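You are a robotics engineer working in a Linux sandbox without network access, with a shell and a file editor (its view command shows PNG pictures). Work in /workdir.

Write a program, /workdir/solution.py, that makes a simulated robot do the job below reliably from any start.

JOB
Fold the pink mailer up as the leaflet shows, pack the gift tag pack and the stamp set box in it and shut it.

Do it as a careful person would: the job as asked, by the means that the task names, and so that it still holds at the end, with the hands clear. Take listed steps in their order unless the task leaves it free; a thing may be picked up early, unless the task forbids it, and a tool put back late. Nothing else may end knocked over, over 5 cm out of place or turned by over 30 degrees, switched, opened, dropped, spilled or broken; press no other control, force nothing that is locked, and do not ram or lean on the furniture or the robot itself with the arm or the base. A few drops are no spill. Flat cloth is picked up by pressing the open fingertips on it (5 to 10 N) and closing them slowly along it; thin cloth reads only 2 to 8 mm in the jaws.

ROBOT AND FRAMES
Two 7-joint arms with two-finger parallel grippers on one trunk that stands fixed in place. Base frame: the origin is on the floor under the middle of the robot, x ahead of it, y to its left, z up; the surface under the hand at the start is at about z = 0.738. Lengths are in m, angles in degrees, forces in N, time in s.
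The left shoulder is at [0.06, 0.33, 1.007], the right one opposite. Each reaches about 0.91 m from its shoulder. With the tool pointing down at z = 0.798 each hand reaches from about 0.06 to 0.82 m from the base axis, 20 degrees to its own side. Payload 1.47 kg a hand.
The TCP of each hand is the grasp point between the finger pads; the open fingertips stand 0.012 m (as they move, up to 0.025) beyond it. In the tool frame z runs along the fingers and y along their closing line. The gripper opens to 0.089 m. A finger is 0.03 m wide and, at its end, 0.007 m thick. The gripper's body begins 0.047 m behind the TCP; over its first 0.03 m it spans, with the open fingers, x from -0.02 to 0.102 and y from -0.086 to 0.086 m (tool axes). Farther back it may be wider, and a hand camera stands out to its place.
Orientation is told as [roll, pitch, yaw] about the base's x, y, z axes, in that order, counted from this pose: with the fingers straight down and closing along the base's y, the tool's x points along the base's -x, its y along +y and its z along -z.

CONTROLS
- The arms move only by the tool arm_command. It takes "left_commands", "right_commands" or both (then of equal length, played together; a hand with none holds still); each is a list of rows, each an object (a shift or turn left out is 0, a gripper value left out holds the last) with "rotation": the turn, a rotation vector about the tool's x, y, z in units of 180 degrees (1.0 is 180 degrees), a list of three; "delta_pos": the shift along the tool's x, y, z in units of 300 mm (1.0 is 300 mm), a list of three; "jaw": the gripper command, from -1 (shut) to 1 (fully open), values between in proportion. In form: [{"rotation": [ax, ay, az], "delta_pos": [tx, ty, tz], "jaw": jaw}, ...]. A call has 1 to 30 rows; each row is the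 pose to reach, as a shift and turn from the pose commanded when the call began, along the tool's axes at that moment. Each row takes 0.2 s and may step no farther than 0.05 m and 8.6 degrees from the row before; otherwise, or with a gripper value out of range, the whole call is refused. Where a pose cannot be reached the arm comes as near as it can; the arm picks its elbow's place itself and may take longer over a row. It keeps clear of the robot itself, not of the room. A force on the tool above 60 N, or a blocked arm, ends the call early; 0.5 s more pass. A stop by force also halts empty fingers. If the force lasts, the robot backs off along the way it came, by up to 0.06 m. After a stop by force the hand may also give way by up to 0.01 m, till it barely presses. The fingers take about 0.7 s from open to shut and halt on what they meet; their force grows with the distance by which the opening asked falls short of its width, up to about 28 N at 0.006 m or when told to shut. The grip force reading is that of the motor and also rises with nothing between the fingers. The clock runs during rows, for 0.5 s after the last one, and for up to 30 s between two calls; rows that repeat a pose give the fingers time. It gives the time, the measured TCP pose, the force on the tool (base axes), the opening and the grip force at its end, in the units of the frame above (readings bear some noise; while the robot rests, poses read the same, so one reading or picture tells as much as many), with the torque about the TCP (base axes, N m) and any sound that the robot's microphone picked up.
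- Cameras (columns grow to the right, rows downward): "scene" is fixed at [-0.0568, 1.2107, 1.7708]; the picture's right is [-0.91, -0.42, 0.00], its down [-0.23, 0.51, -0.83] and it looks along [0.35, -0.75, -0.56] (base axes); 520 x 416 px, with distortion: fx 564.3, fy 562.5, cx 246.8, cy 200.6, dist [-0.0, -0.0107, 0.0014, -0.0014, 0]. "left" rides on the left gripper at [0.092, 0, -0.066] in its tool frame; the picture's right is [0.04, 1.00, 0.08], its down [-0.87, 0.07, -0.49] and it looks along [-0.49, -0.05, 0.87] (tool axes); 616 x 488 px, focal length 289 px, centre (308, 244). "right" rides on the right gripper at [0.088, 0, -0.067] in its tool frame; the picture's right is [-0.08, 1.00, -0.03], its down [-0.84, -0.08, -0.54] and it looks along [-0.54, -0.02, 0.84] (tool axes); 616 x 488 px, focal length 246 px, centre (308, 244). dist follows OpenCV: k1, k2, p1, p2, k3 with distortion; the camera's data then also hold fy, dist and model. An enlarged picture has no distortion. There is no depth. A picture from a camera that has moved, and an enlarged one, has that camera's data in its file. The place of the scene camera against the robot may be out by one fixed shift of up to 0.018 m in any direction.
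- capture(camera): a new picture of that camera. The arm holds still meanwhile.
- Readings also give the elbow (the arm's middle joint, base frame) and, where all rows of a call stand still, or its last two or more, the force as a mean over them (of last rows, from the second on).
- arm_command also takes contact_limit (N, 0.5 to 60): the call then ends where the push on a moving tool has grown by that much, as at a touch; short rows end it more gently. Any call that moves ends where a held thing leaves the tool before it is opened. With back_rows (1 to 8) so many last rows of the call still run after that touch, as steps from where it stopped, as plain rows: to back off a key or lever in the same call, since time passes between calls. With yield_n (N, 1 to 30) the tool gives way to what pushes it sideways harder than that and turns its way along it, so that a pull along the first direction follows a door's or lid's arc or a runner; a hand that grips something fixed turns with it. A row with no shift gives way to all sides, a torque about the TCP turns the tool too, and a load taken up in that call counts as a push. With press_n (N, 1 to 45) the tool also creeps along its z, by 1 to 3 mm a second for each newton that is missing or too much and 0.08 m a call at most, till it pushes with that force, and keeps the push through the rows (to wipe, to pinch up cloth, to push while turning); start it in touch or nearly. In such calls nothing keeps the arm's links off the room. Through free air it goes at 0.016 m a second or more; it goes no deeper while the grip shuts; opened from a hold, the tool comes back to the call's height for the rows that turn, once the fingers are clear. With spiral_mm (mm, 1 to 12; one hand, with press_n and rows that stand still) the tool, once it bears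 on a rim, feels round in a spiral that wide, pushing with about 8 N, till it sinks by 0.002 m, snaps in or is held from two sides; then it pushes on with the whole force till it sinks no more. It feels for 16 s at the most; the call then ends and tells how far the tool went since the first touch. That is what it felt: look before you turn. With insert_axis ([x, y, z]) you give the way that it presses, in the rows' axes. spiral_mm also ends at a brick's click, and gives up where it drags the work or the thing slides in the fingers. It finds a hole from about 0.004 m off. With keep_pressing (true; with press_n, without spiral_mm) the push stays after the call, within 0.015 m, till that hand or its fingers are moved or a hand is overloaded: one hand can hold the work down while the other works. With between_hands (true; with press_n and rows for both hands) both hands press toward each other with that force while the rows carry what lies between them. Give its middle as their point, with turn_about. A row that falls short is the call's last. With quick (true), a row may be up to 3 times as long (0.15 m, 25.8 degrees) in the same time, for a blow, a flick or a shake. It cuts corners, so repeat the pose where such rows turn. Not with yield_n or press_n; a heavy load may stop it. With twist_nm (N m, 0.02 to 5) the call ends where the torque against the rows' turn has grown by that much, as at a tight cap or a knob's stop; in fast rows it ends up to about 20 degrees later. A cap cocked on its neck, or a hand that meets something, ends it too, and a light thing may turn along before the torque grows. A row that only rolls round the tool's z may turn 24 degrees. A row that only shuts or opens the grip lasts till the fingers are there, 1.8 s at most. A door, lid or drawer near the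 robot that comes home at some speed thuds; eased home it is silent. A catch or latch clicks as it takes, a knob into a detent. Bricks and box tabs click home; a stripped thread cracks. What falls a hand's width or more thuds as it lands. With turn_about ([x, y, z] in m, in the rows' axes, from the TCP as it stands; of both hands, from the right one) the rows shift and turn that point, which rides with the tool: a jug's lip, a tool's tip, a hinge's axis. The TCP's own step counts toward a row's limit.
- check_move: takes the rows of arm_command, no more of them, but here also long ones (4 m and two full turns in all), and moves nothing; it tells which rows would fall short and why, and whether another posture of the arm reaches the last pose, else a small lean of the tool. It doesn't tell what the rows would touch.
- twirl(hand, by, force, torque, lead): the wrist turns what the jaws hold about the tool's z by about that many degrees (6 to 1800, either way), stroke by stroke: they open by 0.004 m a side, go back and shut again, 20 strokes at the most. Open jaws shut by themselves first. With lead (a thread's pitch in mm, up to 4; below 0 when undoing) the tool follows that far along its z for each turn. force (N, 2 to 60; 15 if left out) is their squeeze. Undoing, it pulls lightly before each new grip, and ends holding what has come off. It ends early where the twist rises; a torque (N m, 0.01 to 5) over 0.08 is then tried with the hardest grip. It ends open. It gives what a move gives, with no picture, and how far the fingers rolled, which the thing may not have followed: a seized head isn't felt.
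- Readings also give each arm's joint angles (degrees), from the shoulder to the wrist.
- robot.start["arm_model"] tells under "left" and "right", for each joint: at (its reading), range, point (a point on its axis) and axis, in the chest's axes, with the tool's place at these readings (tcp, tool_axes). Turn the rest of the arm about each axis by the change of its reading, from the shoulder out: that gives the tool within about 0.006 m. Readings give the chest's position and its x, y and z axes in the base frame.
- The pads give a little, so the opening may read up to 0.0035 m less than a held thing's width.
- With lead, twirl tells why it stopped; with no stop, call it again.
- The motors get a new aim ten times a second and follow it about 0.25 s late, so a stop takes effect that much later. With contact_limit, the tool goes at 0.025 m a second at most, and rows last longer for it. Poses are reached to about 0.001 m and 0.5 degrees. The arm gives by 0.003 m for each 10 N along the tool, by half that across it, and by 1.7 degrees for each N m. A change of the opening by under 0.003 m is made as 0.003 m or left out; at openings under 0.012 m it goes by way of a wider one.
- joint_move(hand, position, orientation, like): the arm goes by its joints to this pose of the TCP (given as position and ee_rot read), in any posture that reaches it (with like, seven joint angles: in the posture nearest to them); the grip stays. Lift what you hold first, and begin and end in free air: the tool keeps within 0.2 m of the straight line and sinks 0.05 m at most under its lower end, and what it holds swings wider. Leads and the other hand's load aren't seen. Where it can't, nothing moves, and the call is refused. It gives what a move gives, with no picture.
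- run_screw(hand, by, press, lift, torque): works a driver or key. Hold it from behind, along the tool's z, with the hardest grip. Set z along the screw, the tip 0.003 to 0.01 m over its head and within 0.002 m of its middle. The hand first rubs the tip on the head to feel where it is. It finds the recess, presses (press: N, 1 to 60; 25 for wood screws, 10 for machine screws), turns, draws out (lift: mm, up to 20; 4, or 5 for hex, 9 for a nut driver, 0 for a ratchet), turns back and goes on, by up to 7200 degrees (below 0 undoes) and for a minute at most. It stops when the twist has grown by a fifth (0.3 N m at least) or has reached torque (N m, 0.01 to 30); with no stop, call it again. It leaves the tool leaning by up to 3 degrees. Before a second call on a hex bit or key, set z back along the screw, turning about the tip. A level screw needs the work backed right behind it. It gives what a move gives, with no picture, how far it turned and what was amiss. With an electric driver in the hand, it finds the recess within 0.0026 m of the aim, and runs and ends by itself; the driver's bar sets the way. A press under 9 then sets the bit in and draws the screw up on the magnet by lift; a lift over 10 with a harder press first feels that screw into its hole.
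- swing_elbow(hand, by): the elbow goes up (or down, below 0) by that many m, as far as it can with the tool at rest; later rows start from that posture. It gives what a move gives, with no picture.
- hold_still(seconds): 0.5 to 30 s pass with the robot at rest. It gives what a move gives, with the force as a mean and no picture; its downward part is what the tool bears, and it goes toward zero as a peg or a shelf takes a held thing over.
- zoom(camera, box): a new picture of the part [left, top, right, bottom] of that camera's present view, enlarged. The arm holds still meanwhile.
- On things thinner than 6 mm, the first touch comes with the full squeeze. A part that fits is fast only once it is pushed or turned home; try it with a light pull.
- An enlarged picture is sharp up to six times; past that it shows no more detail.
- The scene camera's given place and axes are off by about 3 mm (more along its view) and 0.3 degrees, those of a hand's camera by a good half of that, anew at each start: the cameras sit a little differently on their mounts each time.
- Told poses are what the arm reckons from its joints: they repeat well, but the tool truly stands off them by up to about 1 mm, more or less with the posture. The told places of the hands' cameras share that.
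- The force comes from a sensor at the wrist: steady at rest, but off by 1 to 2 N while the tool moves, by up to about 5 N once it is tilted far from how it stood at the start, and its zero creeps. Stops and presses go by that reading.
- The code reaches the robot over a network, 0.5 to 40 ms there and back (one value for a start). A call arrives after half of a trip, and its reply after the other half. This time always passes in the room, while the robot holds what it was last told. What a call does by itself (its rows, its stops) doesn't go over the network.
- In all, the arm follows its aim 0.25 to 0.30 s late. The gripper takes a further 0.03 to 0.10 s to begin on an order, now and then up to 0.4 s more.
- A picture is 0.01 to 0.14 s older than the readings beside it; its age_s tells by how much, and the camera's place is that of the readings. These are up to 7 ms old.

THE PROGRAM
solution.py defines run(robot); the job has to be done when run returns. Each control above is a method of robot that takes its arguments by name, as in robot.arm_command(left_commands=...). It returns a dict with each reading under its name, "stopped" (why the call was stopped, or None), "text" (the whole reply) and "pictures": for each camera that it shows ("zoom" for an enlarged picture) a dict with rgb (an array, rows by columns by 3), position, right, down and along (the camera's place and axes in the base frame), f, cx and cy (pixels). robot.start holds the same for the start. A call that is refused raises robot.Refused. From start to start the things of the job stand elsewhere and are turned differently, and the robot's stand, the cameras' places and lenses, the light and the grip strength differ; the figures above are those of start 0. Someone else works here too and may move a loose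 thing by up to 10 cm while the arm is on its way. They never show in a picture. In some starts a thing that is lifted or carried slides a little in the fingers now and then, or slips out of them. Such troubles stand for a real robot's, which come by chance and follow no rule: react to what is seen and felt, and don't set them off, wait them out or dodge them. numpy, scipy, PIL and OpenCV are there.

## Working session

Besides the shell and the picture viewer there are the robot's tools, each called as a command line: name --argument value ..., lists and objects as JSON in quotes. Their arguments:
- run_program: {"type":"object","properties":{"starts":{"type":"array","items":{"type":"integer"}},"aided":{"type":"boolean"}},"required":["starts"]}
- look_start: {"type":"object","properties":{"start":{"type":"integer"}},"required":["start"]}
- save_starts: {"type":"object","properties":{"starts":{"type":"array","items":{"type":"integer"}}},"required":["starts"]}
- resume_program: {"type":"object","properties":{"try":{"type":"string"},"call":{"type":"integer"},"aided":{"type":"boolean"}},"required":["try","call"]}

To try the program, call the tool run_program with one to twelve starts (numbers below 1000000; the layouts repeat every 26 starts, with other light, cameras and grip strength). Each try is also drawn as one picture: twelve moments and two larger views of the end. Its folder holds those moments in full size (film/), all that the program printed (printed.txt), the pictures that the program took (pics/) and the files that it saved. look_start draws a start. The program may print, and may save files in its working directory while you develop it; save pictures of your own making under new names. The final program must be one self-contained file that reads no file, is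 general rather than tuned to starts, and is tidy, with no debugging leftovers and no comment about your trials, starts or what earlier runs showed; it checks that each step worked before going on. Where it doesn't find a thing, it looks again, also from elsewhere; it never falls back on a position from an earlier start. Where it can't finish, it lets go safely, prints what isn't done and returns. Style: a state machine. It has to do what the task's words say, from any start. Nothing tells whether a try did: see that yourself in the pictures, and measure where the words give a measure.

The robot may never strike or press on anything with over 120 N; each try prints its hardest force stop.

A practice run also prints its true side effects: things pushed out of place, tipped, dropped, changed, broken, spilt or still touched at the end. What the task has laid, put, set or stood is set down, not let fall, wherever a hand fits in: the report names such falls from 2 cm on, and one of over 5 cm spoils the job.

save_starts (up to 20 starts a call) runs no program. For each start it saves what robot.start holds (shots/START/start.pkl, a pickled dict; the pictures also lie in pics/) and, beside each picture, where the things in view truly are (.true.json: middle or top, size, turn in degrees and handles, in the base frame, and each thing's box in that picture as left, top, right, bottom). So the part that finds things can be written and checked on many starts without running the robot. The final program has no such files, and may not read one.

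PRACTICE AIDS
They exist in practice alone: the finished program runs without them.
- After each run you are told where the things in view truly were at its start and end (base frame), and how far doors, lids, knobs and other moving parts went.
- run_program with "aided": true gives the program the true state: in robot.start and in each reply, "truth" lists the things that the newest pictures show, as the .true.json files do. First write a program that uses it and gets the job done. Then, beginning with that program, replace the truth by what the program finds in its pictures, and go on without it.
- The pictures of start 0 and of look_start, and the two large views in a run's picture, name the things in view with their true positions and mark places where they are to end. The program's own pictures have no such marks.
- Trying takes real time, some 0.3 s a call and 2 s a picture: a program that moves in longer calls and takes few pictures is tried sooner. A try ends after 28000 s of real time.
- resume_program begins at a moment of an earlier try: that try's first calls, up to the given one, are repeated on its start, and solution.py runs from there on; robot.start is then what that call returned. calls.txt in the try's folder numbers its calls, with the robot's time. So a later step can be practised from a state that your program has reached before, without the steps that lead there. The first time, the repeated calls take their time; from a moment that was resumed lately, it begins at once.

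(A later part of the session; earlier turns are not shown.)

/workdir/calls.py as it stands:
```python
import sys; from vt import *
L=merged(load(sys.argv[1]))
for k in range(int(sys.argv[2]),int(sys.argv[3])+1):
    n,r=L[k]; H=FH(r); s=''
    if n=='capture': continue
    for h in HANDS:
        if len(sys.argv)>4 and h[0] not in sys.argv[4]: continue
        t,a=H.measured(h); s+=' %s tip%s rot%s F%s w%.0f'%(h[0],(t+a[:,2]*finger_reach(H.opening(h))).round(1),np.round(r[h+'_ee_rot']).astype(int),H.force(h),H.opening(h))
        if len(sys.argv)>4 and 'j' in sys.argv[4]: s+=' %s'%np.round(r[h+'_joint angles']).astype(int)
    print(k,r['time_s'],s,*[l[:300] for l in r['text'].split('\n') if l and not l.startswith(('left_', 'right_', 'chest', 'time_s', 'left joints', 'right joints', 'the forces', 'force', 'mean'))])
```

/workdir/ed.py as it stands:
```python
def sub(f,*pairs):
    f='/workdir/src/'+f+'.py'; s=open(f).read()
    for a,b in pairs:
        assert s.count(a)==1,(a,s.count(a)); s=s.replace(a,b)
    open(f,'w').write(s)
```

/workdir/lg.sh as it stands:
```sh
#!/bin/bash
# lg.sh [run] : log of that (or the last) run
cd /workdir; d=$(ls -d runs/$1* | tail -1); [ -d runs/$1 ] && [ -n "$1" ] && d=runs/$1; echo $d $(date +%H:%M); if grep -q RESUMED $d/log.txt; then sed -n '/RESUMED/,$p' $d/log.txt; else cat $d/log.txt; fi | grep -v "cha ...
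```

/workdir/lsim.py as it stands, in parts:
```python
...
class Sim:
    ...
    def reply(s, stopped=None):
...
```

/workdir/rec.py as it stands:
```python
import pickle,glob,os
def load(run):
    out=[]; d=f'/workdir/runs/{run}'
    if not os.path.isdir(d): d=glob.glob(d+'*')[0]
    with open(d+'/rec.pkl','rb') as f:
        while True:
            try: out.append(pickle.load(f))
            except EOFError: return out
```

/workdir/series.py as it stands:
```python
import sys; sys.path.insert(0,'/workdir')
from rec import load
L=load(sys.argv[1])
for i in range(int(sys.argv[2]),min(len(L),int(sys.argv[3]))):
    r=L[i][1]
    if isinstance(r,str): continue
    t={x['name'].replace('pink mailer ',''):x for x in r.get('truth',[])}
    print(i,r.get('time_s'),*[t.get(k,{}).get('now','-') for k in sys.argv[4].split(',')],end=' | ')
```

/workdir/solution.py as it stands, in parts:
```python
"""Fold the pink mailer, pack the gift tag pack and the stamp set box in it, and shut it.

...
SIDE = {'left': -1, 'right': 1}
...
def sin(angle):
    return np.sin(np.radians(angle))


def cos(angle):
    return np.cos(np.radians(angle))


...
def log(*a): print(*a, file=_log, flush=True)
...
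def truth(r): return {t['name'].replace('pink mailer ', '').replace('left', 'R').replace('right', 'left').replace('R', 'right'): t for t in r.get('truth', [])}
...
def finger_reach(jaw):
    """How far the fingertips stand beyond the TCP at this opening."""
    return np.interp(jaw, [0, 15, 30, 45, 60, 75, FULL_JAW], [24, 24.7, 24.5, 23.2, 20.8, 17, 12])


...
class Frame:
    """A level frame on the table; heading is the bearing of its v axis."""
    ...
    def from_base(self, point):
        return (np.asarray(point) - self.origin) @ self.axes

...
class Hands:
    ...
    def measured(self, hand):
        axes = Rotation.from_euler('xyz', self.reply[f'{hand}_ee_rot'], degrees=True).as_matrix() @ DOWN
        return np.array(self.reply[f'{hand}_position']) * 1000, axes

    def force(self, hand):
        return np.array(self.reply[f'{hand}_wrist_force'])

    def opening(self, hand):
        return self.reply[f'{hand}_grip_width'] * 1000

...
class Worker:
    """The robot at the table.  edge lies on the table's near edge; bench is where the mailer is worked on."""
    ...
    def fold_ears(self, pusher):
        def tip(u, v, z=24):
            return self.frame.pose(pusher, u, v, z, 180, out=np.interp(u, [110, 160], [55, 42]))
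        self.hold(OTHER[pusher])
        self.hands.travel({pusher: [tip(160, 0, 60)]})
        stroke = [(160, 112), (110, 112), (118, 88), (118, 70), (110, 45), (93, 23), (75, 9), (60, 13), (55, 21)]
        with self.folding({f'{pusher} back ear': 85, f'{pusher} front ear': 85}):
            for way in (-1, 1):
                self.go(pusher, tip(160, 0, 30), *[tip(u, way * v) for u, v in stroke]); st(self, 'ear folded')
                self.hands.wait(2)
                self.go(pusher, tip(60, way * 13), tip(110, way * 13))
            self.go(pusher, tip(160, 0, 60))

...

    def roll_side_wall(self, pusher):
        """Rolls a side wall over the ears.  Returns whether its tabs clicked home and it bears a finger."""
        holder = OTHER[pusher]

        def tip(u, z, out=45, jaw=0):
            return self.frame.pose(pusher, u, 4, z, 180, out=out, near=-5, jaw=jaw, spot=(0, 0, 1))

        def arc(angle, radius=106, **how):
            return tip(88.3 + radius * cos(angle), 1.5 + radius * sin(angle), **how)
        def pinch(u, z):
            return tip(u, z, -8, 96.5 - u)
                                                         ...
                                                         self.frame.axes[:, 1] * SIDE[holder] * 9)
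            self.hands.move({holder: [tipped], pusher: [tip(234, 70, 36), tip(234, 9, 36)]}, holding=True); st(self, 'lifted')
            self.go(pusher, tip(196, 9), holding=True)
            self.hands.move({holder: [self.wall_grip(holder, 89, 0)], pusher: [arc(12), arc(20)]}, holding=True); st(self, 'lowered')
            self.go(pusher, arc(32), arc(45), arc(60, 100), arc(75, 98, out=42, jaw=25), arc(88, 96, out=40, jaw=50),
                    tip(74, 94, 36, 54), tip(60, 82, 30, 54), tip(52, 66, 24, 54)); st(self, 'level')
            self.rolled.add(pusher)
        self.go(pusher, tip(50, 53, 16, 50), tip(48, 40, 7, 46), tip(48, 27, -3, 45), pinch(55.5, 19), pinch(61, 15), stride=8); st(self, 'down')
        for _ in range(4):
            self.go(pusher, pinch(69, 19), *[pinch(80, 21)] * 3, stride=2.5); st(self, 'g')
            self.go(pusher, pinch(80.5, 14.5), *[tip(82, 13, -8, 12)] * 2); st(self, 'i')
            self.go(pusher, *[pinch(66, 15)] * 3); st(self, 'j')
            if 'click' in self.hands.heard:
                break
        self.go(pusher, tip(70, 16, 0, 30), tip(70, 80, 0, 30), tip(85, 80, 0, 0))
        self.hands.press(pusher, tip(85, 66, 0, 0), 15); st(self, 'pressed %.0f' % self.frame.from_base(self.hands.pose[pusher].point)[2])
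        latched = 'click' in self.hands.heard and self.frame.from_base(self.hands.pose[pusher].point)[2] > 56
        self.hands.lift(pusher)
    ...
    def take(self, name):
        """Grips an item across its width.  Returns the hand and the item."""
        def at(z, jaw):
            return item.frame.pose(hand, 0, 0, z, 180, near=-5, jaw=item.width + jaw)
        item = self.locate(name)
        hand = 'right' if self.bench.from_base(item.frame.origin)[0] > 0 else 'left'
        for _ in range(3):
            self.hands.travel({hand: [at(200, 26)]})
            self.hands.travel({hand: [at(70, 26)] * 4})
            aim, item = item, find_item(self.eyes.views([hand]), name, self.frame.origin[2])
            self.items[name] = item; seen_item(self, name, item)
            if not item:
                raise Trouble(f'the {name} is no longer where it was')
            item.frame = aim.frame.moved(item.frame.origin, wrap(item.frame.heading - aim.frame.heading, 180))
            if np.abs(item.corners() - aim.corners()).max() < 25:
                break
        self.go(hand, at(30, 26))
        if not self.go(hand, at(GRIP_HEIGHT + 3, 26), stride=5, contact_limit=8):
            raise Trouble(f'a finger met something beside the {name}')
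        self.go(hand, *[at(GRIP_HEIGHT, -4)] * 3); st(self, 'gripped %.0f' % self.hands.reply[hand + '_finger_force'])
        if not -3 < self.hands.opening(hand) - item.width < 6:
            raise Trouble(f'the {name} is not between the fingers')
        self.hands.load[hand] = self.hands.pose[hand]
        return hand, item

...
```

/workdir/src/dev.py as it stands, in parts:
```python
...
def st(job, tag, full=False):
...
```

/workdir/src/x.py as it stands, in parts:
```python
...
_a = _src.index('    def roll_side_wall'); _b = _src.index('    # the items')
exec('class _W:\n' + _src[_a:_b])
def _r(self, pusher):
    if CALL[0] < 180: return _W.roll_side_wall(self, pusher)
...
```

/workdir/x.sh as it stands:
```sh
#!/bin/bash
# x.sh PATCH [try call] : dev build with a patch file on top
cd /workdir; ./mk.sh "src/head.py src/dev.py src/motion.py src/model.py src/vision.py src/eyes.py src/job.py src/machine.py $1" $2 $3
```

```bash
cd /workdir && ./lg.sh 051_start9 | sed -n '/^#9[0-9] /,$p' | head -70
```

```text
#90 142s ear folded L:F(-1 0 3)e(-1 0 1) M(502 16 750) 7 t1 rbe=82 rfe=151
  #95 see rbe=90/82 rfe=93/85
#96 152s left M(502 17 749) 7 rfe=85
#103 159s gripped 2.7 R:F(-1 0 2)e(1 0 1) M(502 17 749) 7 row=0
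#105 161s held R:F(-2 0 4)e(0 1 1) M(503 15 749) 7 left hand out of reach, approached as far as the arm can: row 1
#108 166s ear folded L:F(-2 2 1)e(0 0 1) R:F(2 -1 5)e(1 1 1) M(503 12 749) 7 bw=81 lbe=148
#111 174s ear folded L:F(-2 1 1)e(0 -1 1) R:F(2 -1 5)e(1 0 1) M(502 14 749) 7 bw=77 lbe=82 lfe=150
  #116 see lbe=85/82 lfe=85/84
#118 183s held R:F(0 0 3)e(0 0 1) M(502 14 749) 7 lfe=84 left hand out of reach, approached as far as the arm can: row 1
#121 187s lid pushed L:F(-2 2 1)e(-1 -1 -1) R:F(0 0 4)e(0 0 1) M(502 14 749) 7 bw=88
#122 189s lifted R:F(-1 0 4) M(502 12 762) 6 t9 row=9
#124 192s lowered L:F(-2 1 0) R:F(1 -1 4)e(1 0 1) M(502 12 749) 6 liw=7 low=23 lwt=8 row=1
#125 194s level L:F(-2 1 2)e(1 1 1) R:F(-1 1 4)e(1 0 1) M(502 12 749) 6 bw=85 lbe=90 lfe=90 liw=11 low=90 lwt=77
#126 196s down L:F(2 0 1)e(-1 -1 0) R:F(1 -1 5)e(0 0 1) M(501 13 749) 6 liw=61 lwt=98
#127 199s g L:F(4 1 -2)e(1 0 -1) R:F(-3 0 4)e(-3 0 2) M(502 17 750) 6 t1 liw=100 lwt=72
#128 200s i L:F(-1 -3 10)e(0 1 5) L:w15.9 R:F(-4 1 2)e(-2 0 1) M(502 16 749) 6 lbe=91 lfe=92 liw=108 lwt=69
#129 201s j R:F(-2 0 3)e(-1 0 1) M(502 14 749) 6 lbe=90 lfe=90 liw=106
#130 203s g L:F(3 0 -1)e(1 0 -1) R:F(-2 0 3)e(-1 1 1) M(502 14 749) 6
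#131 204s i L:F(1 -3 10)e(1 1 6) L:w15.9 R:F(-2 1 3)e(-1 1 1) M(502 14 749) 6 liw=109
#132 205s j R:F(-2 0 3)e(0 0 1) M(502 13 749) 6 liw=107
#133 207s g L:F(3 0 0)e(1 0 0) R:F(-1 -1 3)e(0 0 1) M(502 13 749) 6
#134 208s i L:F(1 -2 10)e(1 1 6) R:F(-2 0 3)e(0 0 1) M(502 13 749) 6 liw=109
#135 210s j R:F(-1 0 3)e(0 0 1) M(502 13 749) 6
#136 212s g L:F(2 0 1)e(1 0 -1) R:F(0 -1 5)e(0 0 1) M(502 13 749) 6
#137 213s i L:F(2 -3 10)e(1 0 5) L:w15.6 R:F(-1 0 3)e(0 0 1) M(502 13 749) 6
#138 214s j R:F(0 -1 3)e(0 0 1) M(502 13 749) 6
#141 219s pressed 67 L:F(-3 -6 19) R:F(-1 1 2) M(502 13 749) 6
  #145 see ERR(3 0 0) -1 low=55/90
#147 225s held R:F(-1 1 2) M(502 14 749) 7 t1 liw=108 left hand out of reach, approached as far as the arm can: row 1
  #148 see ERR(3 1 0) -1
#150 230s lid pushed L:F(-1 1 1)e(0 -1 -1) R:F(1 0 3) M(502 14 749) 7 bw=91
#151 233s level R:F(0 0 3) M(502 14 749) 7
#152 235s down R:F(1 0 3)e(1 0 0) M(502 13 749) 7 liw=90 lwt=67
#153 238s g L:F(0 0 -3)e(0 1 -1) R:F(0 -1 3) M(502 15 750) 7 t1 liw=104 lwt=70
#154 239s i L:F(-4 -1 6)e(-2 1 5) R:F(0 0 2) M(502 14 749) 7 liw=110
#155 240s j L:F(-1 -1 -2)e(-1 0 0) R:F(1 0 3) M(502 14 749) 7 liw=92
#156 242s g L:F(-2 0 -1)e(0 0 1) R:F(1 0 2) M(502 13 749) 7 liw=108
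#157 244s i L:F(-4 -5 13)e(0 1 7) L:w16.4 R:F(2 1 2)e(1 0 0) M(503 13 749) 7
#158 245s j L:F(-1 0 -2)e(-1 0 0) R:F(1 0 2) M(502 14 749) 7 liw=92
#159 247s g L:F(-1 0 -3)e(0 0 -1) R:F(1 0 3)e(1 0 1) M(502 14 750) 7 t1 liw=104
#160 248s i L:F(-4 0 6)e(-1 2 5) L:w15.6 R:F(2 1 2)e(1 1 0) M(503 13 749) 6 liw=110
#161 249s j L:F(-2 -1 -2)e(-1 0 0) R:F(2 0 3)e(1 0 0) M(502 14 749) 7 liw=92
#162 251s g L:F(-1 0 -3) R:F(2 0 3)e(0 0 1) M(502 15 751) 7 t1 liw=103
#163 252s i L:F(-4 -2 6)e(-1 1 4) L:w15.6 R:F(2 2 2)e(1 1 0) M(503 13 749) 6 lbe=91 lfe=91 liw=109
#164 254s j L:F(-2 -1 -2)e(-1 0 0) R:F(1 0 3) M(502 14 750) 7 liw=92
#167 258s pressed 65 L:F(-3 -5 18) R:F(0 1 2)e(1 0 0) M(502 13 749) 7 bw=88 lbe=86 lfe=86 liw=70 low=51 lwt=50
  #171 see low=51/51
#173 265s held R:F(-1 0 2) M(502 14 749) 7 lbe=84 lfe=85 liw=65 left hand out of reach, approached as far as the arm can: row 1
  #174 see ERR(2 0 0) -1
#176 270s lid pushed L:F(-1 1 1) R:F(0 0 2) M(502 13 749) 7
#177 273s level R:F(1 0 2)e(1 0 0) M(502 13 749) 7 bw=86 lbe=88 lfe=88 low=78
#178 276s down R:F(1 -1 2)e(1 0 0) M(502 13 749) 7 lbe=90 lfe=90 liw=86 low=90 lwt=71
#179 278s g L:F(-2 0 2)e(-1 0 0) R:F(0 -1 3)e(1 0 0) M(502 13 749) 7 liw=111 lwt=69
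#180 280s i L:F(-5 -4 10)e(1 0 4) L:w16.4 R:F(2 0 1)e(1 0 0) M(502 13 749) 7 liw=109
#181 281s j R:F(0 0 2) M(502 14 749) 7 liw=92
#182 283s g L:F(0 0 -3)e(1 0 0) R:F(0 0 3)e(-1 0 1) M(502 15 750) 7 t1 liw=103
#183 284s i L:F(-4 -2 7)e(0 1 5) L:w15.9 R:F(0 1 1)e(1 1 0) M(503 14 749) 6 lbe=91 lfe=91 liw=109
#184 285s j R:F(0 -1 2) M(502 14 749) 7 lbe=90 lfe=90 liw=92
#185 287s g L:F(0 0 -2)e(1 0 0) R:F(0 0 2)e(0 0 1) M(502 15 750) 7 t1 liw=104
#186 288s i L:F(-5 -3 10)e(0 1 5) L:w16.8 R:F(0 2 1)e(0 1 0) M(503 14 749) 6 lbe=91 lfe=92 liw=108
#187 290s j R:F(0 -1 2) M(502 14 749) 7 lbe=90 lfe=90 liw=91
#188 292s g L:F(0 0 -2)e(1 0 0) R:F(0 0 3) M(502 15 750) 7 t1 liw=104
#189 293s i L:F(-4 -1 9)e(1 1 5) L:w16.4 R:F(1 2 2)e(1 1 0) M(503 13 749) 6 lbe=91 lfe=92 liw=108
#190 295s j R:F(1 0 1) M(502 13 749) 7 lbe=90 lfe=90 liw=94 lwt=67
#193 299s pressed 65 L:F(2 -2 16) R:F(0 1 1) M(502 13 749) 7 lbe=92 lfe=86 liw=69 low=55 lwt=49
  #197 see low=51/51
EXC RuntimeError('guard SIDE_WALLS') ['run:1393', 'run:1350', 'guard:99']
ARM l u474 z438 j3 136 j4 161 j5 95 j7 132
ARM r u341 z452 j3 25 j4 126 j5 68 j7 98
real time 616
```

```bash
cd /workdir && python3 series.py 051_start9 118 165 "front wall,back wall,right outer wall,right wall top,right inner wall"; echo; echo; python3 series.py 051_start5 140 156 "front wall,back wall,left outer wall,left wall top,left inner wall"; echo; echo; python3 series.py 051_start5 172 186 "front wall,back wall,right outer wall,right wall top,right inner wall"; ls runs/051_start9 runs/051_start9/film
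```

```text
118 182.8 88.0 77.3 - - - | 119 None 88.0 77.3 - - - | 120 185.0 87.9 77.3 - - - | 121 187.4 88.0 88.5 - - 0.2 | 122 189.4 88.3 88.0 0.1 0.2 0.2 | 123 190.4 88.2 88.0 -0.1 0.2 0.2 | 124 191.6 89.0 87.8 23.4 8.1 7.2 | 125 194.2 88.9 85.4 90.4 77.4 11.3 | 126 196.4 88.9 85.7 90.3 98.0 61.1 | 127 198.6 89.0 85.7 90.4 71.8 99.9 | 128 199.8 89.0 85.7 90.5 68.7 108.2 | 129 201.0 89.0 85.7 89.7 69.8 106.5 | 130 203.0 89.0 85.6 89.7 69.5 106.7 | 131 204.2 89.0 85.6 90.4 68.8 108.7 | 132 205.4 89.0 85.6 89.7 69.8 107.3 | 133 207.3 89.0 85.6 89.7 69.6 107.3 | 134 208.5 89.0 85.6 90.4 68.7 109.4 | 135 209.7 89.0 85.6 89.8 69.6 108.6 | 136 211.7 89.0 85.6 89.8 69.5 108.6 | 137 212.9 89.0 85.6 90.4 68.8 109.5 | 138 214.1 89.0 85.6 89.8 69.6 108.3 | 139 216.7 89.0 85.5 89.8 69.6 108.2 | 140 217.5 89.0 85.5 89.8 69.6 108.1 | 141 218.7 89.1 85.5 90.4 69.4 108.3 | 142 219.9 89.0 85.5 89.8 69.8 107.9 | 143 221.1 89.0 85.5 89.8 69.8 107.8 | 144 223.1 89.0 85.5 89.8 69.8 107.8 | 145 None 89.0 85.5 89.8 69.8 107.8 | 146 224.5 88.9 85.5 89.7 69.8 107.7 | 147 225.4 88.7 85.5 89.7 69.8 107.7 | 148 None 88.7 85.5 89.7 69.8 107.6 | 149 227.8 88.4 85.5 89.7 69.8 107.5 | 150 230.2 88.1 91.4 - 69.7 107.5 | 151 233.2 88.0 91.3 89.7 69.7 107.3 | 152 235.4 88.0 90.9 90.1 66.8 90.1 | 153 237.6 88.0 90.9 90.4 69.7 104.2 | 154 238.8 88.0 90.9 90.4 68.6 110.2 | 155 239.9 88.3 90.8 90.3 69.2 92.3 | 156 242.5 88.2 90.6 90.4 68.6 107.8 | 157 243.7 88.1 90.6 90.4 68.8 108.7 | 158 244.9 88.0 90.4 90.4 69.5 92.0 | 159 246.9 88.1 90.4 90.4 69.8 104.0 | 160 248.1 88.1 90.4 90.4 68.7 109.6 | 161 249.3 88.0 90.3 90.4 69.0 92.3 | 162 251.3 88.5 90.3 90.4 70.2 103.2 | 163 252.5 88.4 90.2 90.4 68.7 109.3 | 164 253.7 88.2 90.1 90.4 68.9 92.0 | 

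140 212.8 89.1 84.5 90.4 92.7 68.2 | 141 214.9 89.2 84.6 90.4 86.1 77.4 | 142 216.1 89.2 84.6 90.4 85.7 78.0 | 143 217.2 89.2 84.6 88.9 90.2 73.1 | 144 219.2 90.7 84.5 89.8 69.5 108.5 | 145 220.4 89.8 84.5 90.4 68.6 110.2 | 146 221.5 89.5 84.5 89.8 69.6 108.7 | 147 223.5 89.2 84.5 89.8 69.4 108.8 | 148 224.7 89.2 84.5 90.4 78.3 102.0 | 149 225.8 89.1 84.5 89.6 78.3 100.9 | 150 227.8 89.1 84.5 89.7 79.1 100.9 | 151 228.9 89.2 85.7 90.4 80.9 99.4 | 152 230.1 89.2 87.8 89.6 80.6 98.7 | 153 232.7 89.3 87.8 89.6 80.6 98.7 | 154 233.4 89.3 87.9 89.6 80.6 98.7 | 155 234.6 89.3 88.0 90.3 86.8 93.7 | 

172 254.8 90.3 91.0 - - - | 173 256.9 90.3 91.0 0.5 1.0 0.2 | 174 258.6 90.3 91.0 0.5 1.0 0.2 | 175 260.0 90.3 89.5 22.4 9.2 8.2 | 176 262.5 89.9 - 90.4 75.3 11.4 | 177 265.3 89.5 88.4 90.3 99.0 56.5 | 178 266.0 89.5 88.4 90.3 98.8 56.4 | 179 266.7 89.5 88.4 90.2 98.7 56.3 | 180 269.4 89.6 - 90.4 70.6 102.4 | 181 271.1 89.6 - 90.4 79.5 100.8 | 182 272.4 89.7 - 89.6 79.6 99.6 | 183 275.1 89.5 - 89.6 79.6 99.6 | 184 275.9 89.5 - 89.6 79.6 99.6 | 185 277.1 89.4 - 90.4 86.0 93.3 | runs/051_start9:
calls.txt
film
film.png
log.txt
pics
printed.txt
rec.pkl
solution.py

runs/051_start9/film:
00_0s.png
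01_24s.png
02_42s.png
03_64s.png
04_87s.png
05_109s.png
06_130s.png
07_156s.png
08_187s.png
09_221s.png
10_261s.png
11_304s.png
```

```bash
cd /workdir && cat > src/xa.py <<'E'
import textwrap as _tw, inspect as _in
def _state(self, pusher, tag):
    t = truth(TRUTH[0]); g = lambda n: t.get(n, {}).get('now', np.nan)
    a, b, c = (g(f'{pusher} {p}') for p in ('outer wall', 'wall top', 'inner wall'))
    u = 88.3 + 61.1 * cos(a) + 6.7 * cos(a + b) + 61.5 * cos(a + b + c); z = 1.5 + 61.1 * sin(a) + 6.7 * sin(a + b) + 61.5 * sin(a + b + c) - 1.5 * abs(cos(a + b + c))
    H = self.hands; tcp, ax = H.measured(pusher); w = H.opening(pusher); m = t['pink mailer']
    fr = Frame(np.array(m['centre']) * 1000 - Z * 1.6, m['yaw'] - 90); s = np.array([SIDE[pusher], 1, 1])
    tip = fr.from_base(tcp + ax @ [0, -SIDE[pusher] * w / 2, finger_reach(w)]) * s
    log('#%d %s a%.1f b%.1f c%.1f tab(%.1f %.1f) ears %.1f %.1f' % (CALL[0], tag, a, b, c, u, z, g(f'{pusher} front ear'), g(f'{pusher} back ear')), 'tip', tip[[0, 2]].round(1), 'w%.1f g%.0f' % (w, H.reply[pusher + '_finger_force']),
        'F', (H.force(pusher) @ fr.axes * s).round(), 'CLICK' * ('click' in H.reply['text']))
_src = open('/workdir/runs/051_start9/solution.py').read()
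_a = _src.index('    def roll_side_wall'); _b = _src.index("        for _ in range(4):\n            self.go(pusher, pinch(69")
exec('class _W:\n' + _src[_a:_b] + "        variant(self, pusher, tip, pinch)\n        raise RuntimeError('end')\n")
Worker.roll_side_wall = _W.roll_side_wall
E
cat > src/xv.py <<'E'
def variant(self, pusher, tip, pinch):
    def go(tag, *p, **k): self.go(pusher, *p, **k); _state(self, pusher, tag)
    go('g', pinch(69, 19), *[pinch(80, 21)] * 3, stride=2.5)
    go('pinch', *[tip(82, 21, -8, 12)] * 2)
    go('pinch2', *[tip(85, 21, -8, 6)] * 2)
    go('out3', *[tip(88, 21, -8, 6)] * 2)
    go('down3', *[tip(88, 18, -8, 6)] * 2)
    go('down6', *[tip(88, 15, -8, 6)] * 2)
    go('down9', *[tip(88, 12, -8, 6)] * 2)
    go('lean4', *[tip(85, 12, -4, 6)] * 2)
    go('lean0', *[tip(83, 12, 0, 6)] * 2)
    go('open', *[pinch(66, 15)] * 3)
E
./x.sh "src/xa.py src/xv.py" 051_start9 126
```

```text
(no output)
```

resume_program --try "051_start9" --call 126 --aided true

```text
start 9: the program ran to its end; ended at 216 s after 10 calls; force stops 0; side effects: swap box front is still touched; picture: runs/052_start9/film.png
truly, at the start (base frame, m): pink mailer middle [0.491, 0.041, 0.749], turned -118.0 degrees; gift tag pack middle [0.519, 0.318, 0.756], turned -125.0 degrees; pink mailer inside top [0.495, 0.039, 0.75], turned -118.0 degrees; stamp set box middle [0.606, -0.276, 0.755], turned -50.0 degrees; pink mailer left front ear middle [0.47, 0.176, 0.749], turned to -0.0 degrees (shut 90.0, open 0.0); pink mailer front wall middle [0.417, 0.081, 0.749], turned to 0.0 degrees (shut 90.0, open 0.0); pink mailer left outer wall middle [0.548, 0.146, 0.749], turned to -0.0 degrees (shut 90.0, open 0.0); pink mailer left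 wall top middle [0.564, 0.175, 0.749], turned to 0.0 degrees (shut 90.0, open 0.0); pink mailer left inner wall middle [0.579, 0.205, 0.749], turned to 0.0 degrees (shut 90.0, open 0.0); pink mailer right front ear middle [0.367, -0.016, 0.749], turned to -0.0 degrees (shut 90.0, open 0.0); pink mailer left back ear middle [0.616, 0.097, 0.749], turned to 0.0 degrees (shut 90.0, open 0.0); pink mailer back wall middle [0.566, 0.001, 0.749], turned to -0.0 degrees (shut 90.0, open 0.0); pink mailer right outer wall middle [0.435, -0.064, 0.749], turned to -0.0 degrees (shut 90.0, open 0.0); pink mailer right wall top middle [0.419, -0.094, 0.749], turned to 0.0 degrees (shut 90.0, open 0.0); pink mailer left lid wing middle [0.686, 0.049, 0.749], turned to 0.0 degrees (shut 90.0, open 0.0); pink mailer right back ear middle [0.513, -0.094, 0.749], turned to 0.0 degrees (shut 90.0, open 0.0)
truly, at the end (base frame, m): pink mailer middle [0.502, 0.013, 0.749], turned 96.0 degrees; gift tag pack middle [0.519, 0.318, 0.756], turned -125.0 degrees; pink mailer inside top [0.498, 0.013, 0.75], turned 96.0 degrees; stamp set box middle [0.606, -0.276, 0.755], turned -50.0 degrees; pink mailer right inner wall middle [0.494, 0.094, 0.781], turned to 98.6 degrees (shut 90.0, open 0.0); pink mailer right outer wall middle [0.493, 0.101, 0.78], turned to 89.6 degrees (shut 90.0, open 0.0); pink mailer right wall top middle [0.493, 0.098, 0.811], turned to 80.6 degrees (shut 90.0, open 0.0); pink mailer right front ear middle [0.524, 0.101, 0.778], turned to 89.5 degrees (shut 90.0, open 0.0); pink mailer right back ear middle [0.462, 0.094, 0.779], turned to 89.5 degrees (shut 90.0, open 0.0); pink mailer front wall middle [0.556, 0.019, 0.779], turned to 89.1 degrees (shut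 90.0, open 0.0); pink mailer left front ear middle [0.542, -0.07, 0.778], turned to 85.2 degrees (shut 90.0, open 0.0); pink mailer right lid wing middle [0.435, 0.106, 0.863], turned to 1.4 degrees (shut 90.0, open 0.0); pink mailer left back ear middle [0.48, -0.078, 0.779], turned to 81.4 degrees (shut 90.0, open 0.0); pink mailer back wall middle [0.447, 0.007, 0.78], turned to 87.6 degrees (shut 90.0, open 0.0); pink mailer left outer wall middle [0.515, -0.105, 0.749], turned to 0.8 degrees (shut 90.0, open 0.0); pink mailer lid middle [0.445, 0.007, 0.862], turned to 1.1 degrees (shut 90.0, open 0.0)
truly, parts that move: pink mailer left front ear turns from 90 (shut) to 0 (open) degrees: -0 at the start, -50.4 to 150.7 on the way, 85.2 at the end; pink mailer front wall turns from 90 (shut) to 0 (open) degrees: 0 at the start, 0 to 152.6 on the way, 89.1 at the end; pink mailer left outer wall turns from 90 (shut) to 0 (open) degrees: -0 at the start, -1.6 to 8.9 on the way, 0.8 at the end; pink mailer left wall top turns from 90 (shut) to 0 (open) degrees: 0 at the start, -0.3 to 1 on the way, 0.9 at the end; pink mailer left inner wall turns from 90 (shut) to 0 (open) degrees: 0 at the start, 0 to 1.2 on the way, 1 at the end; pink mailer right front ear turns from 90 (shut) to 0 (open) degrees: -0 at the start, -50.4 to 151.4 on the way, 89.5 at the end; pink mailer left back ear turns from 90 (shut) to 0 (open) degrees: 0 at the start, -32.1 to 146.2 on the way, 81.4 at the end; pink mailer back wall turns from 90 (shut) to 0 (open) degrees: -0 at the start, -0 to 149.2 on the way, 87.6 at the end
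```

```bash
cd /workdir && ./lg.sh
```

```text
runs/052_start9 10:49
=== RESUMED
#126 196s down L:F(2 0 1)e(-1 -1 0) R:F(1 -1 5)e(0 0 1) M(501 13 749) 6 liw=61 lwt=98
#127 g a90.4 b72.1 c99.4 tab(72.8 3.5) ears 90.0 90.0 tip [72.3 18.5] w20.0 g8 F [-4.  0. -3.] 
#128 pinch a90.4 b68.8 c108.5 tab(79.1 3.5) ears 91.0 90.7 tip [77.5 19. ] w15.2 g10 F [-1. 0. 0.] 
#129 pinch2 a90.4 b70.0 c110.0 tab(82.0 3.3) ears 90.0 90.0 tip [79.9 19.2] w13.2 g17 F [0. 0. 1.] 
#130 out3 a90.4 b70.5 c109.6 tab(82.1 3.3) ears 90.0 90.0 tip [79.4 20. ] w13.2 g17 F [-3.  0.  1.] 
#131 down3 a90.4 b71.4 c108.7 tab(82.0 3.2) ears 89.9 90.0 tip [80.3 17.8] w14.0 g17 F [-5. 0.  3.] 
#132 down6 a90.4 b72.2 c107.9 tab(82.0 3.1) ears 90.0 90.0 tip [79.7 17.6] w14.0 g17 F [-5. 0.  5.] 
#133 down9 a90.4 b77.9 c102.5 tab(82.2 2.4) ears 90.0 90.0 tip [79.  16.6] w14.9 g19 F [-3. -4. 11.] 
#134 lean4 a90.4 b78.4 c101.9 tab(82.1 2.4) ears 90.0 90.0 tip [79.2 16.8] w12.4 g15 F [-2. -4. 12.] 
#135 lean0 a90.4 b78.9 c101.4 tab(82.0 2.3) ears 89.9 89.9 tip [79.6 16.8] w9.6 g9 F [-1. -1. 10.] 
#136 open a89.6 b80.6 c98.6 tab(80.8 2.2) ears 89.5 89.5 tip [69.7 13.9] w30.4 g0 F [0.  0.  0.] CLICK
EXC RuntimeError('end') ['run:1419', 'run:1350', 'on_side_walls:1304', 'roll_side_wall:31']
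ARM l u430 z446 j3 41 j4 160 j5 95 j7 132
ARM r u341 z452 j3 25 j4 126 j5 68 j7 98
real time 44
```

```bash
cd /workdir && python3 - <<'E'
from ed import sub
sub('job',("""            self.go(pusher, pinch(69, 19), *[pinch(80, 21)] * 3, stride=2.5); st(self, 'g')
            self.go(pusher, pinch(80.5, 14.5), *[tip(82, 13, -8, 12)] * 2); st(self, 'i')
""","""            self.go(pusher, pinch(69, 19), *[pinch(80, 21)] * 2, stride=2.5); st(self, 'g')
            self.go(pusher, tip(82, 21, -8, 12), *[tip(86, 21, -8, 4)] * 5, tip(86, 16, -8, 4), *[tip(86, 12, -8, 4)] * 2); st(self, 'i')
"""))
E
./lg.sh 051_start12 | sed -n '/^#16[0-9] /,$p' | head -70; python3 calls.py 051_start12 250 262 rj
```

```text
#161 235s held M(505 -21 744) -9 t1 left hand out of reach, approached as far as the arm can: row 1
#163 238s left M(507 -21 743) -10
  #169 gift  [-351.   87.   0.] err[-2. -3. -1.] 0
#172 247s gripped 16 L:w46.8 M(507 -21 743) -10
#174 250s TROUBLE pack>go>move: stopped in row 13 (left hand): the held thing left the tool; the commanded pose is now the measured one M(507 -21 743) -10 bw=90 fw=89 lbe=90 lfe=90 liw=93 llw=1 low=90
  #188 gift  [-143.   35.   0.] err[0. -3. -1.] 0
#190 267s TROUBLE pack>take: a finger met something beside the gift tag pack L:F(0 0 3) M(508 -21 743) -10 bw=90 fw=89 lbe=90 lfe=90 liw=93 llw=1 low=90 lwt=86 lid=1 rfe=90 riw=98 tf=1
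  #206 gift  [-150.   34.   0.] err[0. -3. -1.] 0
#209 288s gripped 13 L:w46.8 M(504 -30 743) -11
#211 290s above L:w46.8 M(504 -30 743) -11
  #212 gift  [-34. -11.  77.] err[ 0. -7. -1.] 0 t7
slid 0.2
#215 296s down 5 L:w46.8 M(505 -31 743) -11
  #218 gift  [-34.  -7.   3.] err[ 1. -4. -1.] 1
  #227 stamp [301.  69.  0.] err[ 0. 0. -1.] -1
#230 311s gripped 11 R:w43.7 M(505 -31 743) -11
#232 315s above R:w43.7 M(505 -31 743) -11
  #233 stamp [ 36. -16.  77.] err[0. -7. -3.] 0 t7
slid -2.2
#236 320s down 3 R:w43.7 M(506 -31 743) -11
  #239 stamp [ 36. -10.   3.] err[0. -1. -1.] -1
#246 330s gripped 2.9 L:F(0 0 2)e(0 1 1) M(508 -31 743) -11 fw=91
#248 333s held L:F(-1 0 3)e(-1 1 1) M(526 119 744) -9 fw=89 right hand out of reach, approached as far as the arm can: row 1
#251 339s tuck gripped L:F(0 0 4)e(0 1 1) M(526 118 744) -9
#252 344s tuck folded L:F(-2 -2 4)e(-1 0 1) R:F(2 1 5)e(0 1 3) M(525 119 743) -9 lid=2 tf=121
  #255 see tf=59/121?
#257 353s held L:F(0 1 5)e(0 0 1) M(525 118 744) -9 right hand out of reach, approached as far as the arm can: row 1
#259 356s TROUBLE fold_wing>travel>move: stopped in row 10 (right hand): the arm was blocked; the commanded pose is now the measured one M(525 116 744) -9 bw=90 fw=88 lbe=90 liw=93 llw=1 low=90 lwt=86
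EXC RuntimeError('guard FLAPS') ['run:1393', 'run:1350', 'guard:99']
ARM l u334 z435 j3 39 j4 142 j5 75 j7 89
ARM r u543 z437 j3 86 j4 162 j5 114 j7 137
real time 638
250 335.8  r tip[451.2  -1.4 966.6] rot[  1  70 -98] F[ 0.1 -0.1 -0.4] w70 [  66   -6  -45  141   94   53 -134]
251 339.0  r tip[463.9  83.2 935.3] rot[  0  70 -98] F[ 0.1 -0.9 -0.7] w3 [  73   10  -44  133  110   55 -137]
252 344.2  r tip[487.8  80.  896.2] rot[-102  -30 -166] F[ 0.4 -2.   4.7] w3 [ 38  45 -24 113 114 110 -30]
253 348.3  r tip[503.6  -9.4 931.7] rot[ -81   22 -167] F[-0.3  0.1 -0.9] w40 [ 45  33 -43 116  96 103 -75]
254 350.6  r tip[517.6 -31.5 972. ] rot[  0 -33  81] F[-0.3 -0.2 -0.5] w0 [ 80   1 -57 120  40  48  98]
256 352.0  r tip[515.9 -33.5 970.8] rot[  0 -33  81] F[-0.1 -0.2 -0.5] w0 [ 80   1 -57 120  40  48  98]
257 352.8  r tip[515.9 -33.4 970.7] rot[  0 -33  81] F[-0.1 -0.3 -0.7] w0 [ 80   1 -57 120  40  48  98] right hand out of reach, approached as far as the arm can: row 1
259 356.4  r tip[444.6 -26.4 917.7] rot[  -8   71 -106] F[-0.1 -0.1 -0.6] w0 [ 109  -49  -86  146   70   17 -135] the right forearm leant on something, up to 72 N hardest press of base, trunk or arm so far: 71 N stops so far: 1 stopped in row 10 (right hand): the arm was blocked; the commanded pose is now the measured one
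260 357.7  r tip[444.7 -26.2 917.9] rot[  -8   71 -107] F[-0.1 -0.1 -0.7] w0 [ 109  -49  -86  146   70   17 -135] the right forearm leant on something, up to 5 N hardest press of base, trunk or arm so far: 71 N stops so far: 1
261 358.8  r tip[444.7 -26.1 918. ] rot[  -8   71 -107] F[-0.2 -0.1 -0.7] w0 [ 109  -49  -86  146   70   17 -135] the right forearm leant on something, up to 9 N hardest press of base, trunk or arm so far: 71 N stops so far: 1
262 360.0  r tip[444.7 -26.1 917.9] rot[  -8   71 -107] F[-0.3  0.  -0.6] w0 [ 109  -49  -86  146   70   17 -135] the right forearm leant on something, up to 8 N hardest press of base, trunk or arm so far: 71 N stops so far: 1
```

```bash
cd /workdir && cat ik.py fk.py; python3 - <<'E'
from rec import load
L=load('051_start12'); m=L[0][1]['arm_model']
for h in m: print(h, m[h]['range'], m[h]['point'])
E
```

```text
from vt import *
S=pickle.load(open('shots/0/start.pkl','rb'))
def fk(h,q):
    M=S['arm_model'][h]; d=q-np.array(M['at']); R=np.eye(3); t=np.array([0,0,1007.]); P=[];A=[]
    for i in range(7):
        p=np.array(M['point'][i])*1000; a=np.array(M['axis'][i]); P.append(R@p+t); A.append(R@a)
        Ri=rotation(a*d[i]); t=R@(p-Ri@p)+t; R=R@Ri
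    tcp=R@(np.array(M['tcp'])*1000)+t; P=np.array(P); A=np.array(A)
    J=np.r_[np.cross(A,tcp-P).T*np.pi/180,A.T]
    return tcp,R@np.array(M['tool_axes']).T,P,A,J
def solve(h,q,pose,up=False):
    for _ in range(300 if up else 8):
        tcp,R,P,A,J=fk(h,q); e=np.r_[pose.tcp-tcp,rotation_vector(pose.axes@R.T)]
        dq=np.linalg.pinv(J)@e; dq/=max(1,abs(dq).max()/15)
        if up:
            n=np.linalg.svd(J)[2][-1]; g=np.cross(A[:3],P[3]-P[:3])[:,2]@n[:3]; dq+=n*np.clip(g*.3,-3,3)
            if abs(g)<.5 and abs(e).max()<.1: break
        elif abs(e).max()<.05: break
        q=q+dq
    return q
def follow(h,q,a,b):
    n=int(max(np.linalg.norm(a.tcp-b.tcp)/15,abs(a.yaw-b.yaw)/5,np.linalg.norm(a.lean-b.lean)/5))+1; Q=[]
    for i in range(n): q=solve(h,q,a.blend(b,(i+1)/n)); Q.append(q)
    return Q
EDGES={0:(330,-55,-10),1:(323,-50,-12.5),2:(329,-97,-10.5),3:(301,31,15),4:(310,-100,-9),5:(300,-200,-2),6:(269,158,15.5),7:(300,16,0),8:(390,150,8),9:(290,40,3),10:(429,113,9),11:(310,-160,-7),12:(330,-20,-5)}
def bench(k):
    x,y,hd=EDGES[k]; E=Frame([x,y,740],hd); d=np.clip(500+E.from_base([0,0,0])[1],110,190); return E,Frame(E.to_base([0,d,0]),hd)
def begin(h,B):
    q=np.array(S[h+'_joint angles'],float); tcp,R,*_=fk(h,q); p0=Pose.of_axes(tcp+R[:,2]*24,R,0,0)
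    v=Frame([0,0,740],0).pose(h,200,500,360,180,near=17); q=solve(h,follow(h,q,p0,v)[-1],v,True)
    L=B.pose(h,150,15,200,270,out=20); return follow(h,q,v,L)[-1],L
if __name__=='__main__':
  for k in (1,3,5,6,8,10):
    E,B=bench(k)
    for h in HANDS:
        q0,L=begin(h,B); F=Frame(B.to_base([-SIDE[h]*140,0,0]),B.heading)
        def on_tuck(angle,u=44,jaw=0): return F.pose(h,u,-58,178+u*.36,90,out=70,jaw=jaw).swung(F.to_base([0,-58,166.5]),F.axes[:,0]*-angle)
        def w(u,v,jaw=0): return F.pose(h,u,v-56,118,90,out=72,jaw=jaw,spot=(0,0,-1))
        def ear(u,v,z=24): return B.pose(h,u,v,z,180,out=np.interp(u,[110,160],[55,42]))
        for name,path in dict(tuck=[on_tuck(0,130,70)]+[on_tuck(a) for a in range(0,123,12)],wing=[w(165,0),w(150,-40),w(112,-40),w(77,34,60),w(45,11,13)],ear=[ear(160,0,60),ear(160,-112),ear(110,-112),ear(55,-21),ear(160,112),ear(110,112)]).items():
            Q=[q0]; a=L; Ws=[]
            for b in path: Q+=follow(h,Q[-1],a,b); a=b
            Q=np.array(Q); P=np.array([B.from_base(fk(h,q)[2]) for q in Q]); P[...,0]*=SIDE[h]
            print(k,h[0],name,Q.min(0).astype(int),Q.max(0).astype(int),'elb u%d z%d wr u%d'%(P[:,3,0].max(),P[:,3,2].min(),P[:,5,0].max()))
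from vt import *
def chain(start,r,h):
    M=start['arm_model'][h]; q=np.array(r[h+'_joint angles'])-np.array(M['at'])
    R=np.eye(3); t=np.zeros(3); P=[]
    for i in range(7):
        p=np.array(M['point'][i])*1000; a=np.array(M['axis'][i]); P.append(R@p+t)
        Ri=rotation(a*q[i]); t=R@(p-Ri@p)+t; R=R@Ri
    P.append(R@(np.array(M['tcp'])*1000)+t)
    C=np.array(r['chest axes']); return np.array(P)@C+np.array(r['chest position'])*1000
if __name__=='__main__':
    run=sys.argv[1]; L=merged(load(run)); start=L[0][1]
    txt=open(f'runs/{run}/log.txt').read(); import re
    m=re.search(r'edge \[(.*?)\] (\S+)',txt); E=Frame([float(x) for x in m.group(1).split()],float(m.group(2)))
    tags={int(a):b for a,b in re.findall(r'^#(\d+) \d+s (\S+ ?[a-z]*)',txt,re.M)}
    lim=float(sys.argv[2]) if len(sys.argv)>2 else 380
    for k,(n,r) in enumerate(L):
        if n=='capture': continue
        for h in HANDS:
            P=E.from_base(chain(start,r,h)); P[:,0]*=SIDE[h]
            if P[2:,0].max()>lim: print(k,h[0],tags.get(k,''),'elb',P[3].round().astype(int),'wr',P[5].round().astype(int),'fl',P[6].round().astype(int),np.round(r[h+'_joint angles']).astype(int))
    print('shoulders',[E.from_base(chain(start,start,h)[1]).round() for h in HANDS])
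left [[-175.0, 175.0], [-116.0, 118.0], [-175.0, 175.0], [-3.0, 181.0], [-175.0, 175.0], [-95.0, 178.0], [-175.0, 175.0]] [[0.06, 0.33, 0.0], [0.06, 0.33, 0.0], [0.0317, 0.3952, 0.2843], [0.0765, 0.3698, 0.2945], [0.376, 0.1867, 0.284], [0.376, 0.1867, 0.284], [0.4394, 0.1451, 0.1869]]
right [[-175.0, 175.0], [-116.0, 118.0], [-175.0, 175.0], [-3.0, 181.0], [-175.0, 175.0], [-95.0, 178.0], [-175.0, 175.0]] [[0.06, -0.33, 0.0], [0.06, -0.33, 0.0], [0.058, -0.52, 0.2231], [0.0986, -0.4948, 0.2448], [0.3596, -0.2685, 0.3081], [0.3596, -0.2685, 0.3081], [0.4112, -0.2125, 0.2113]]
```

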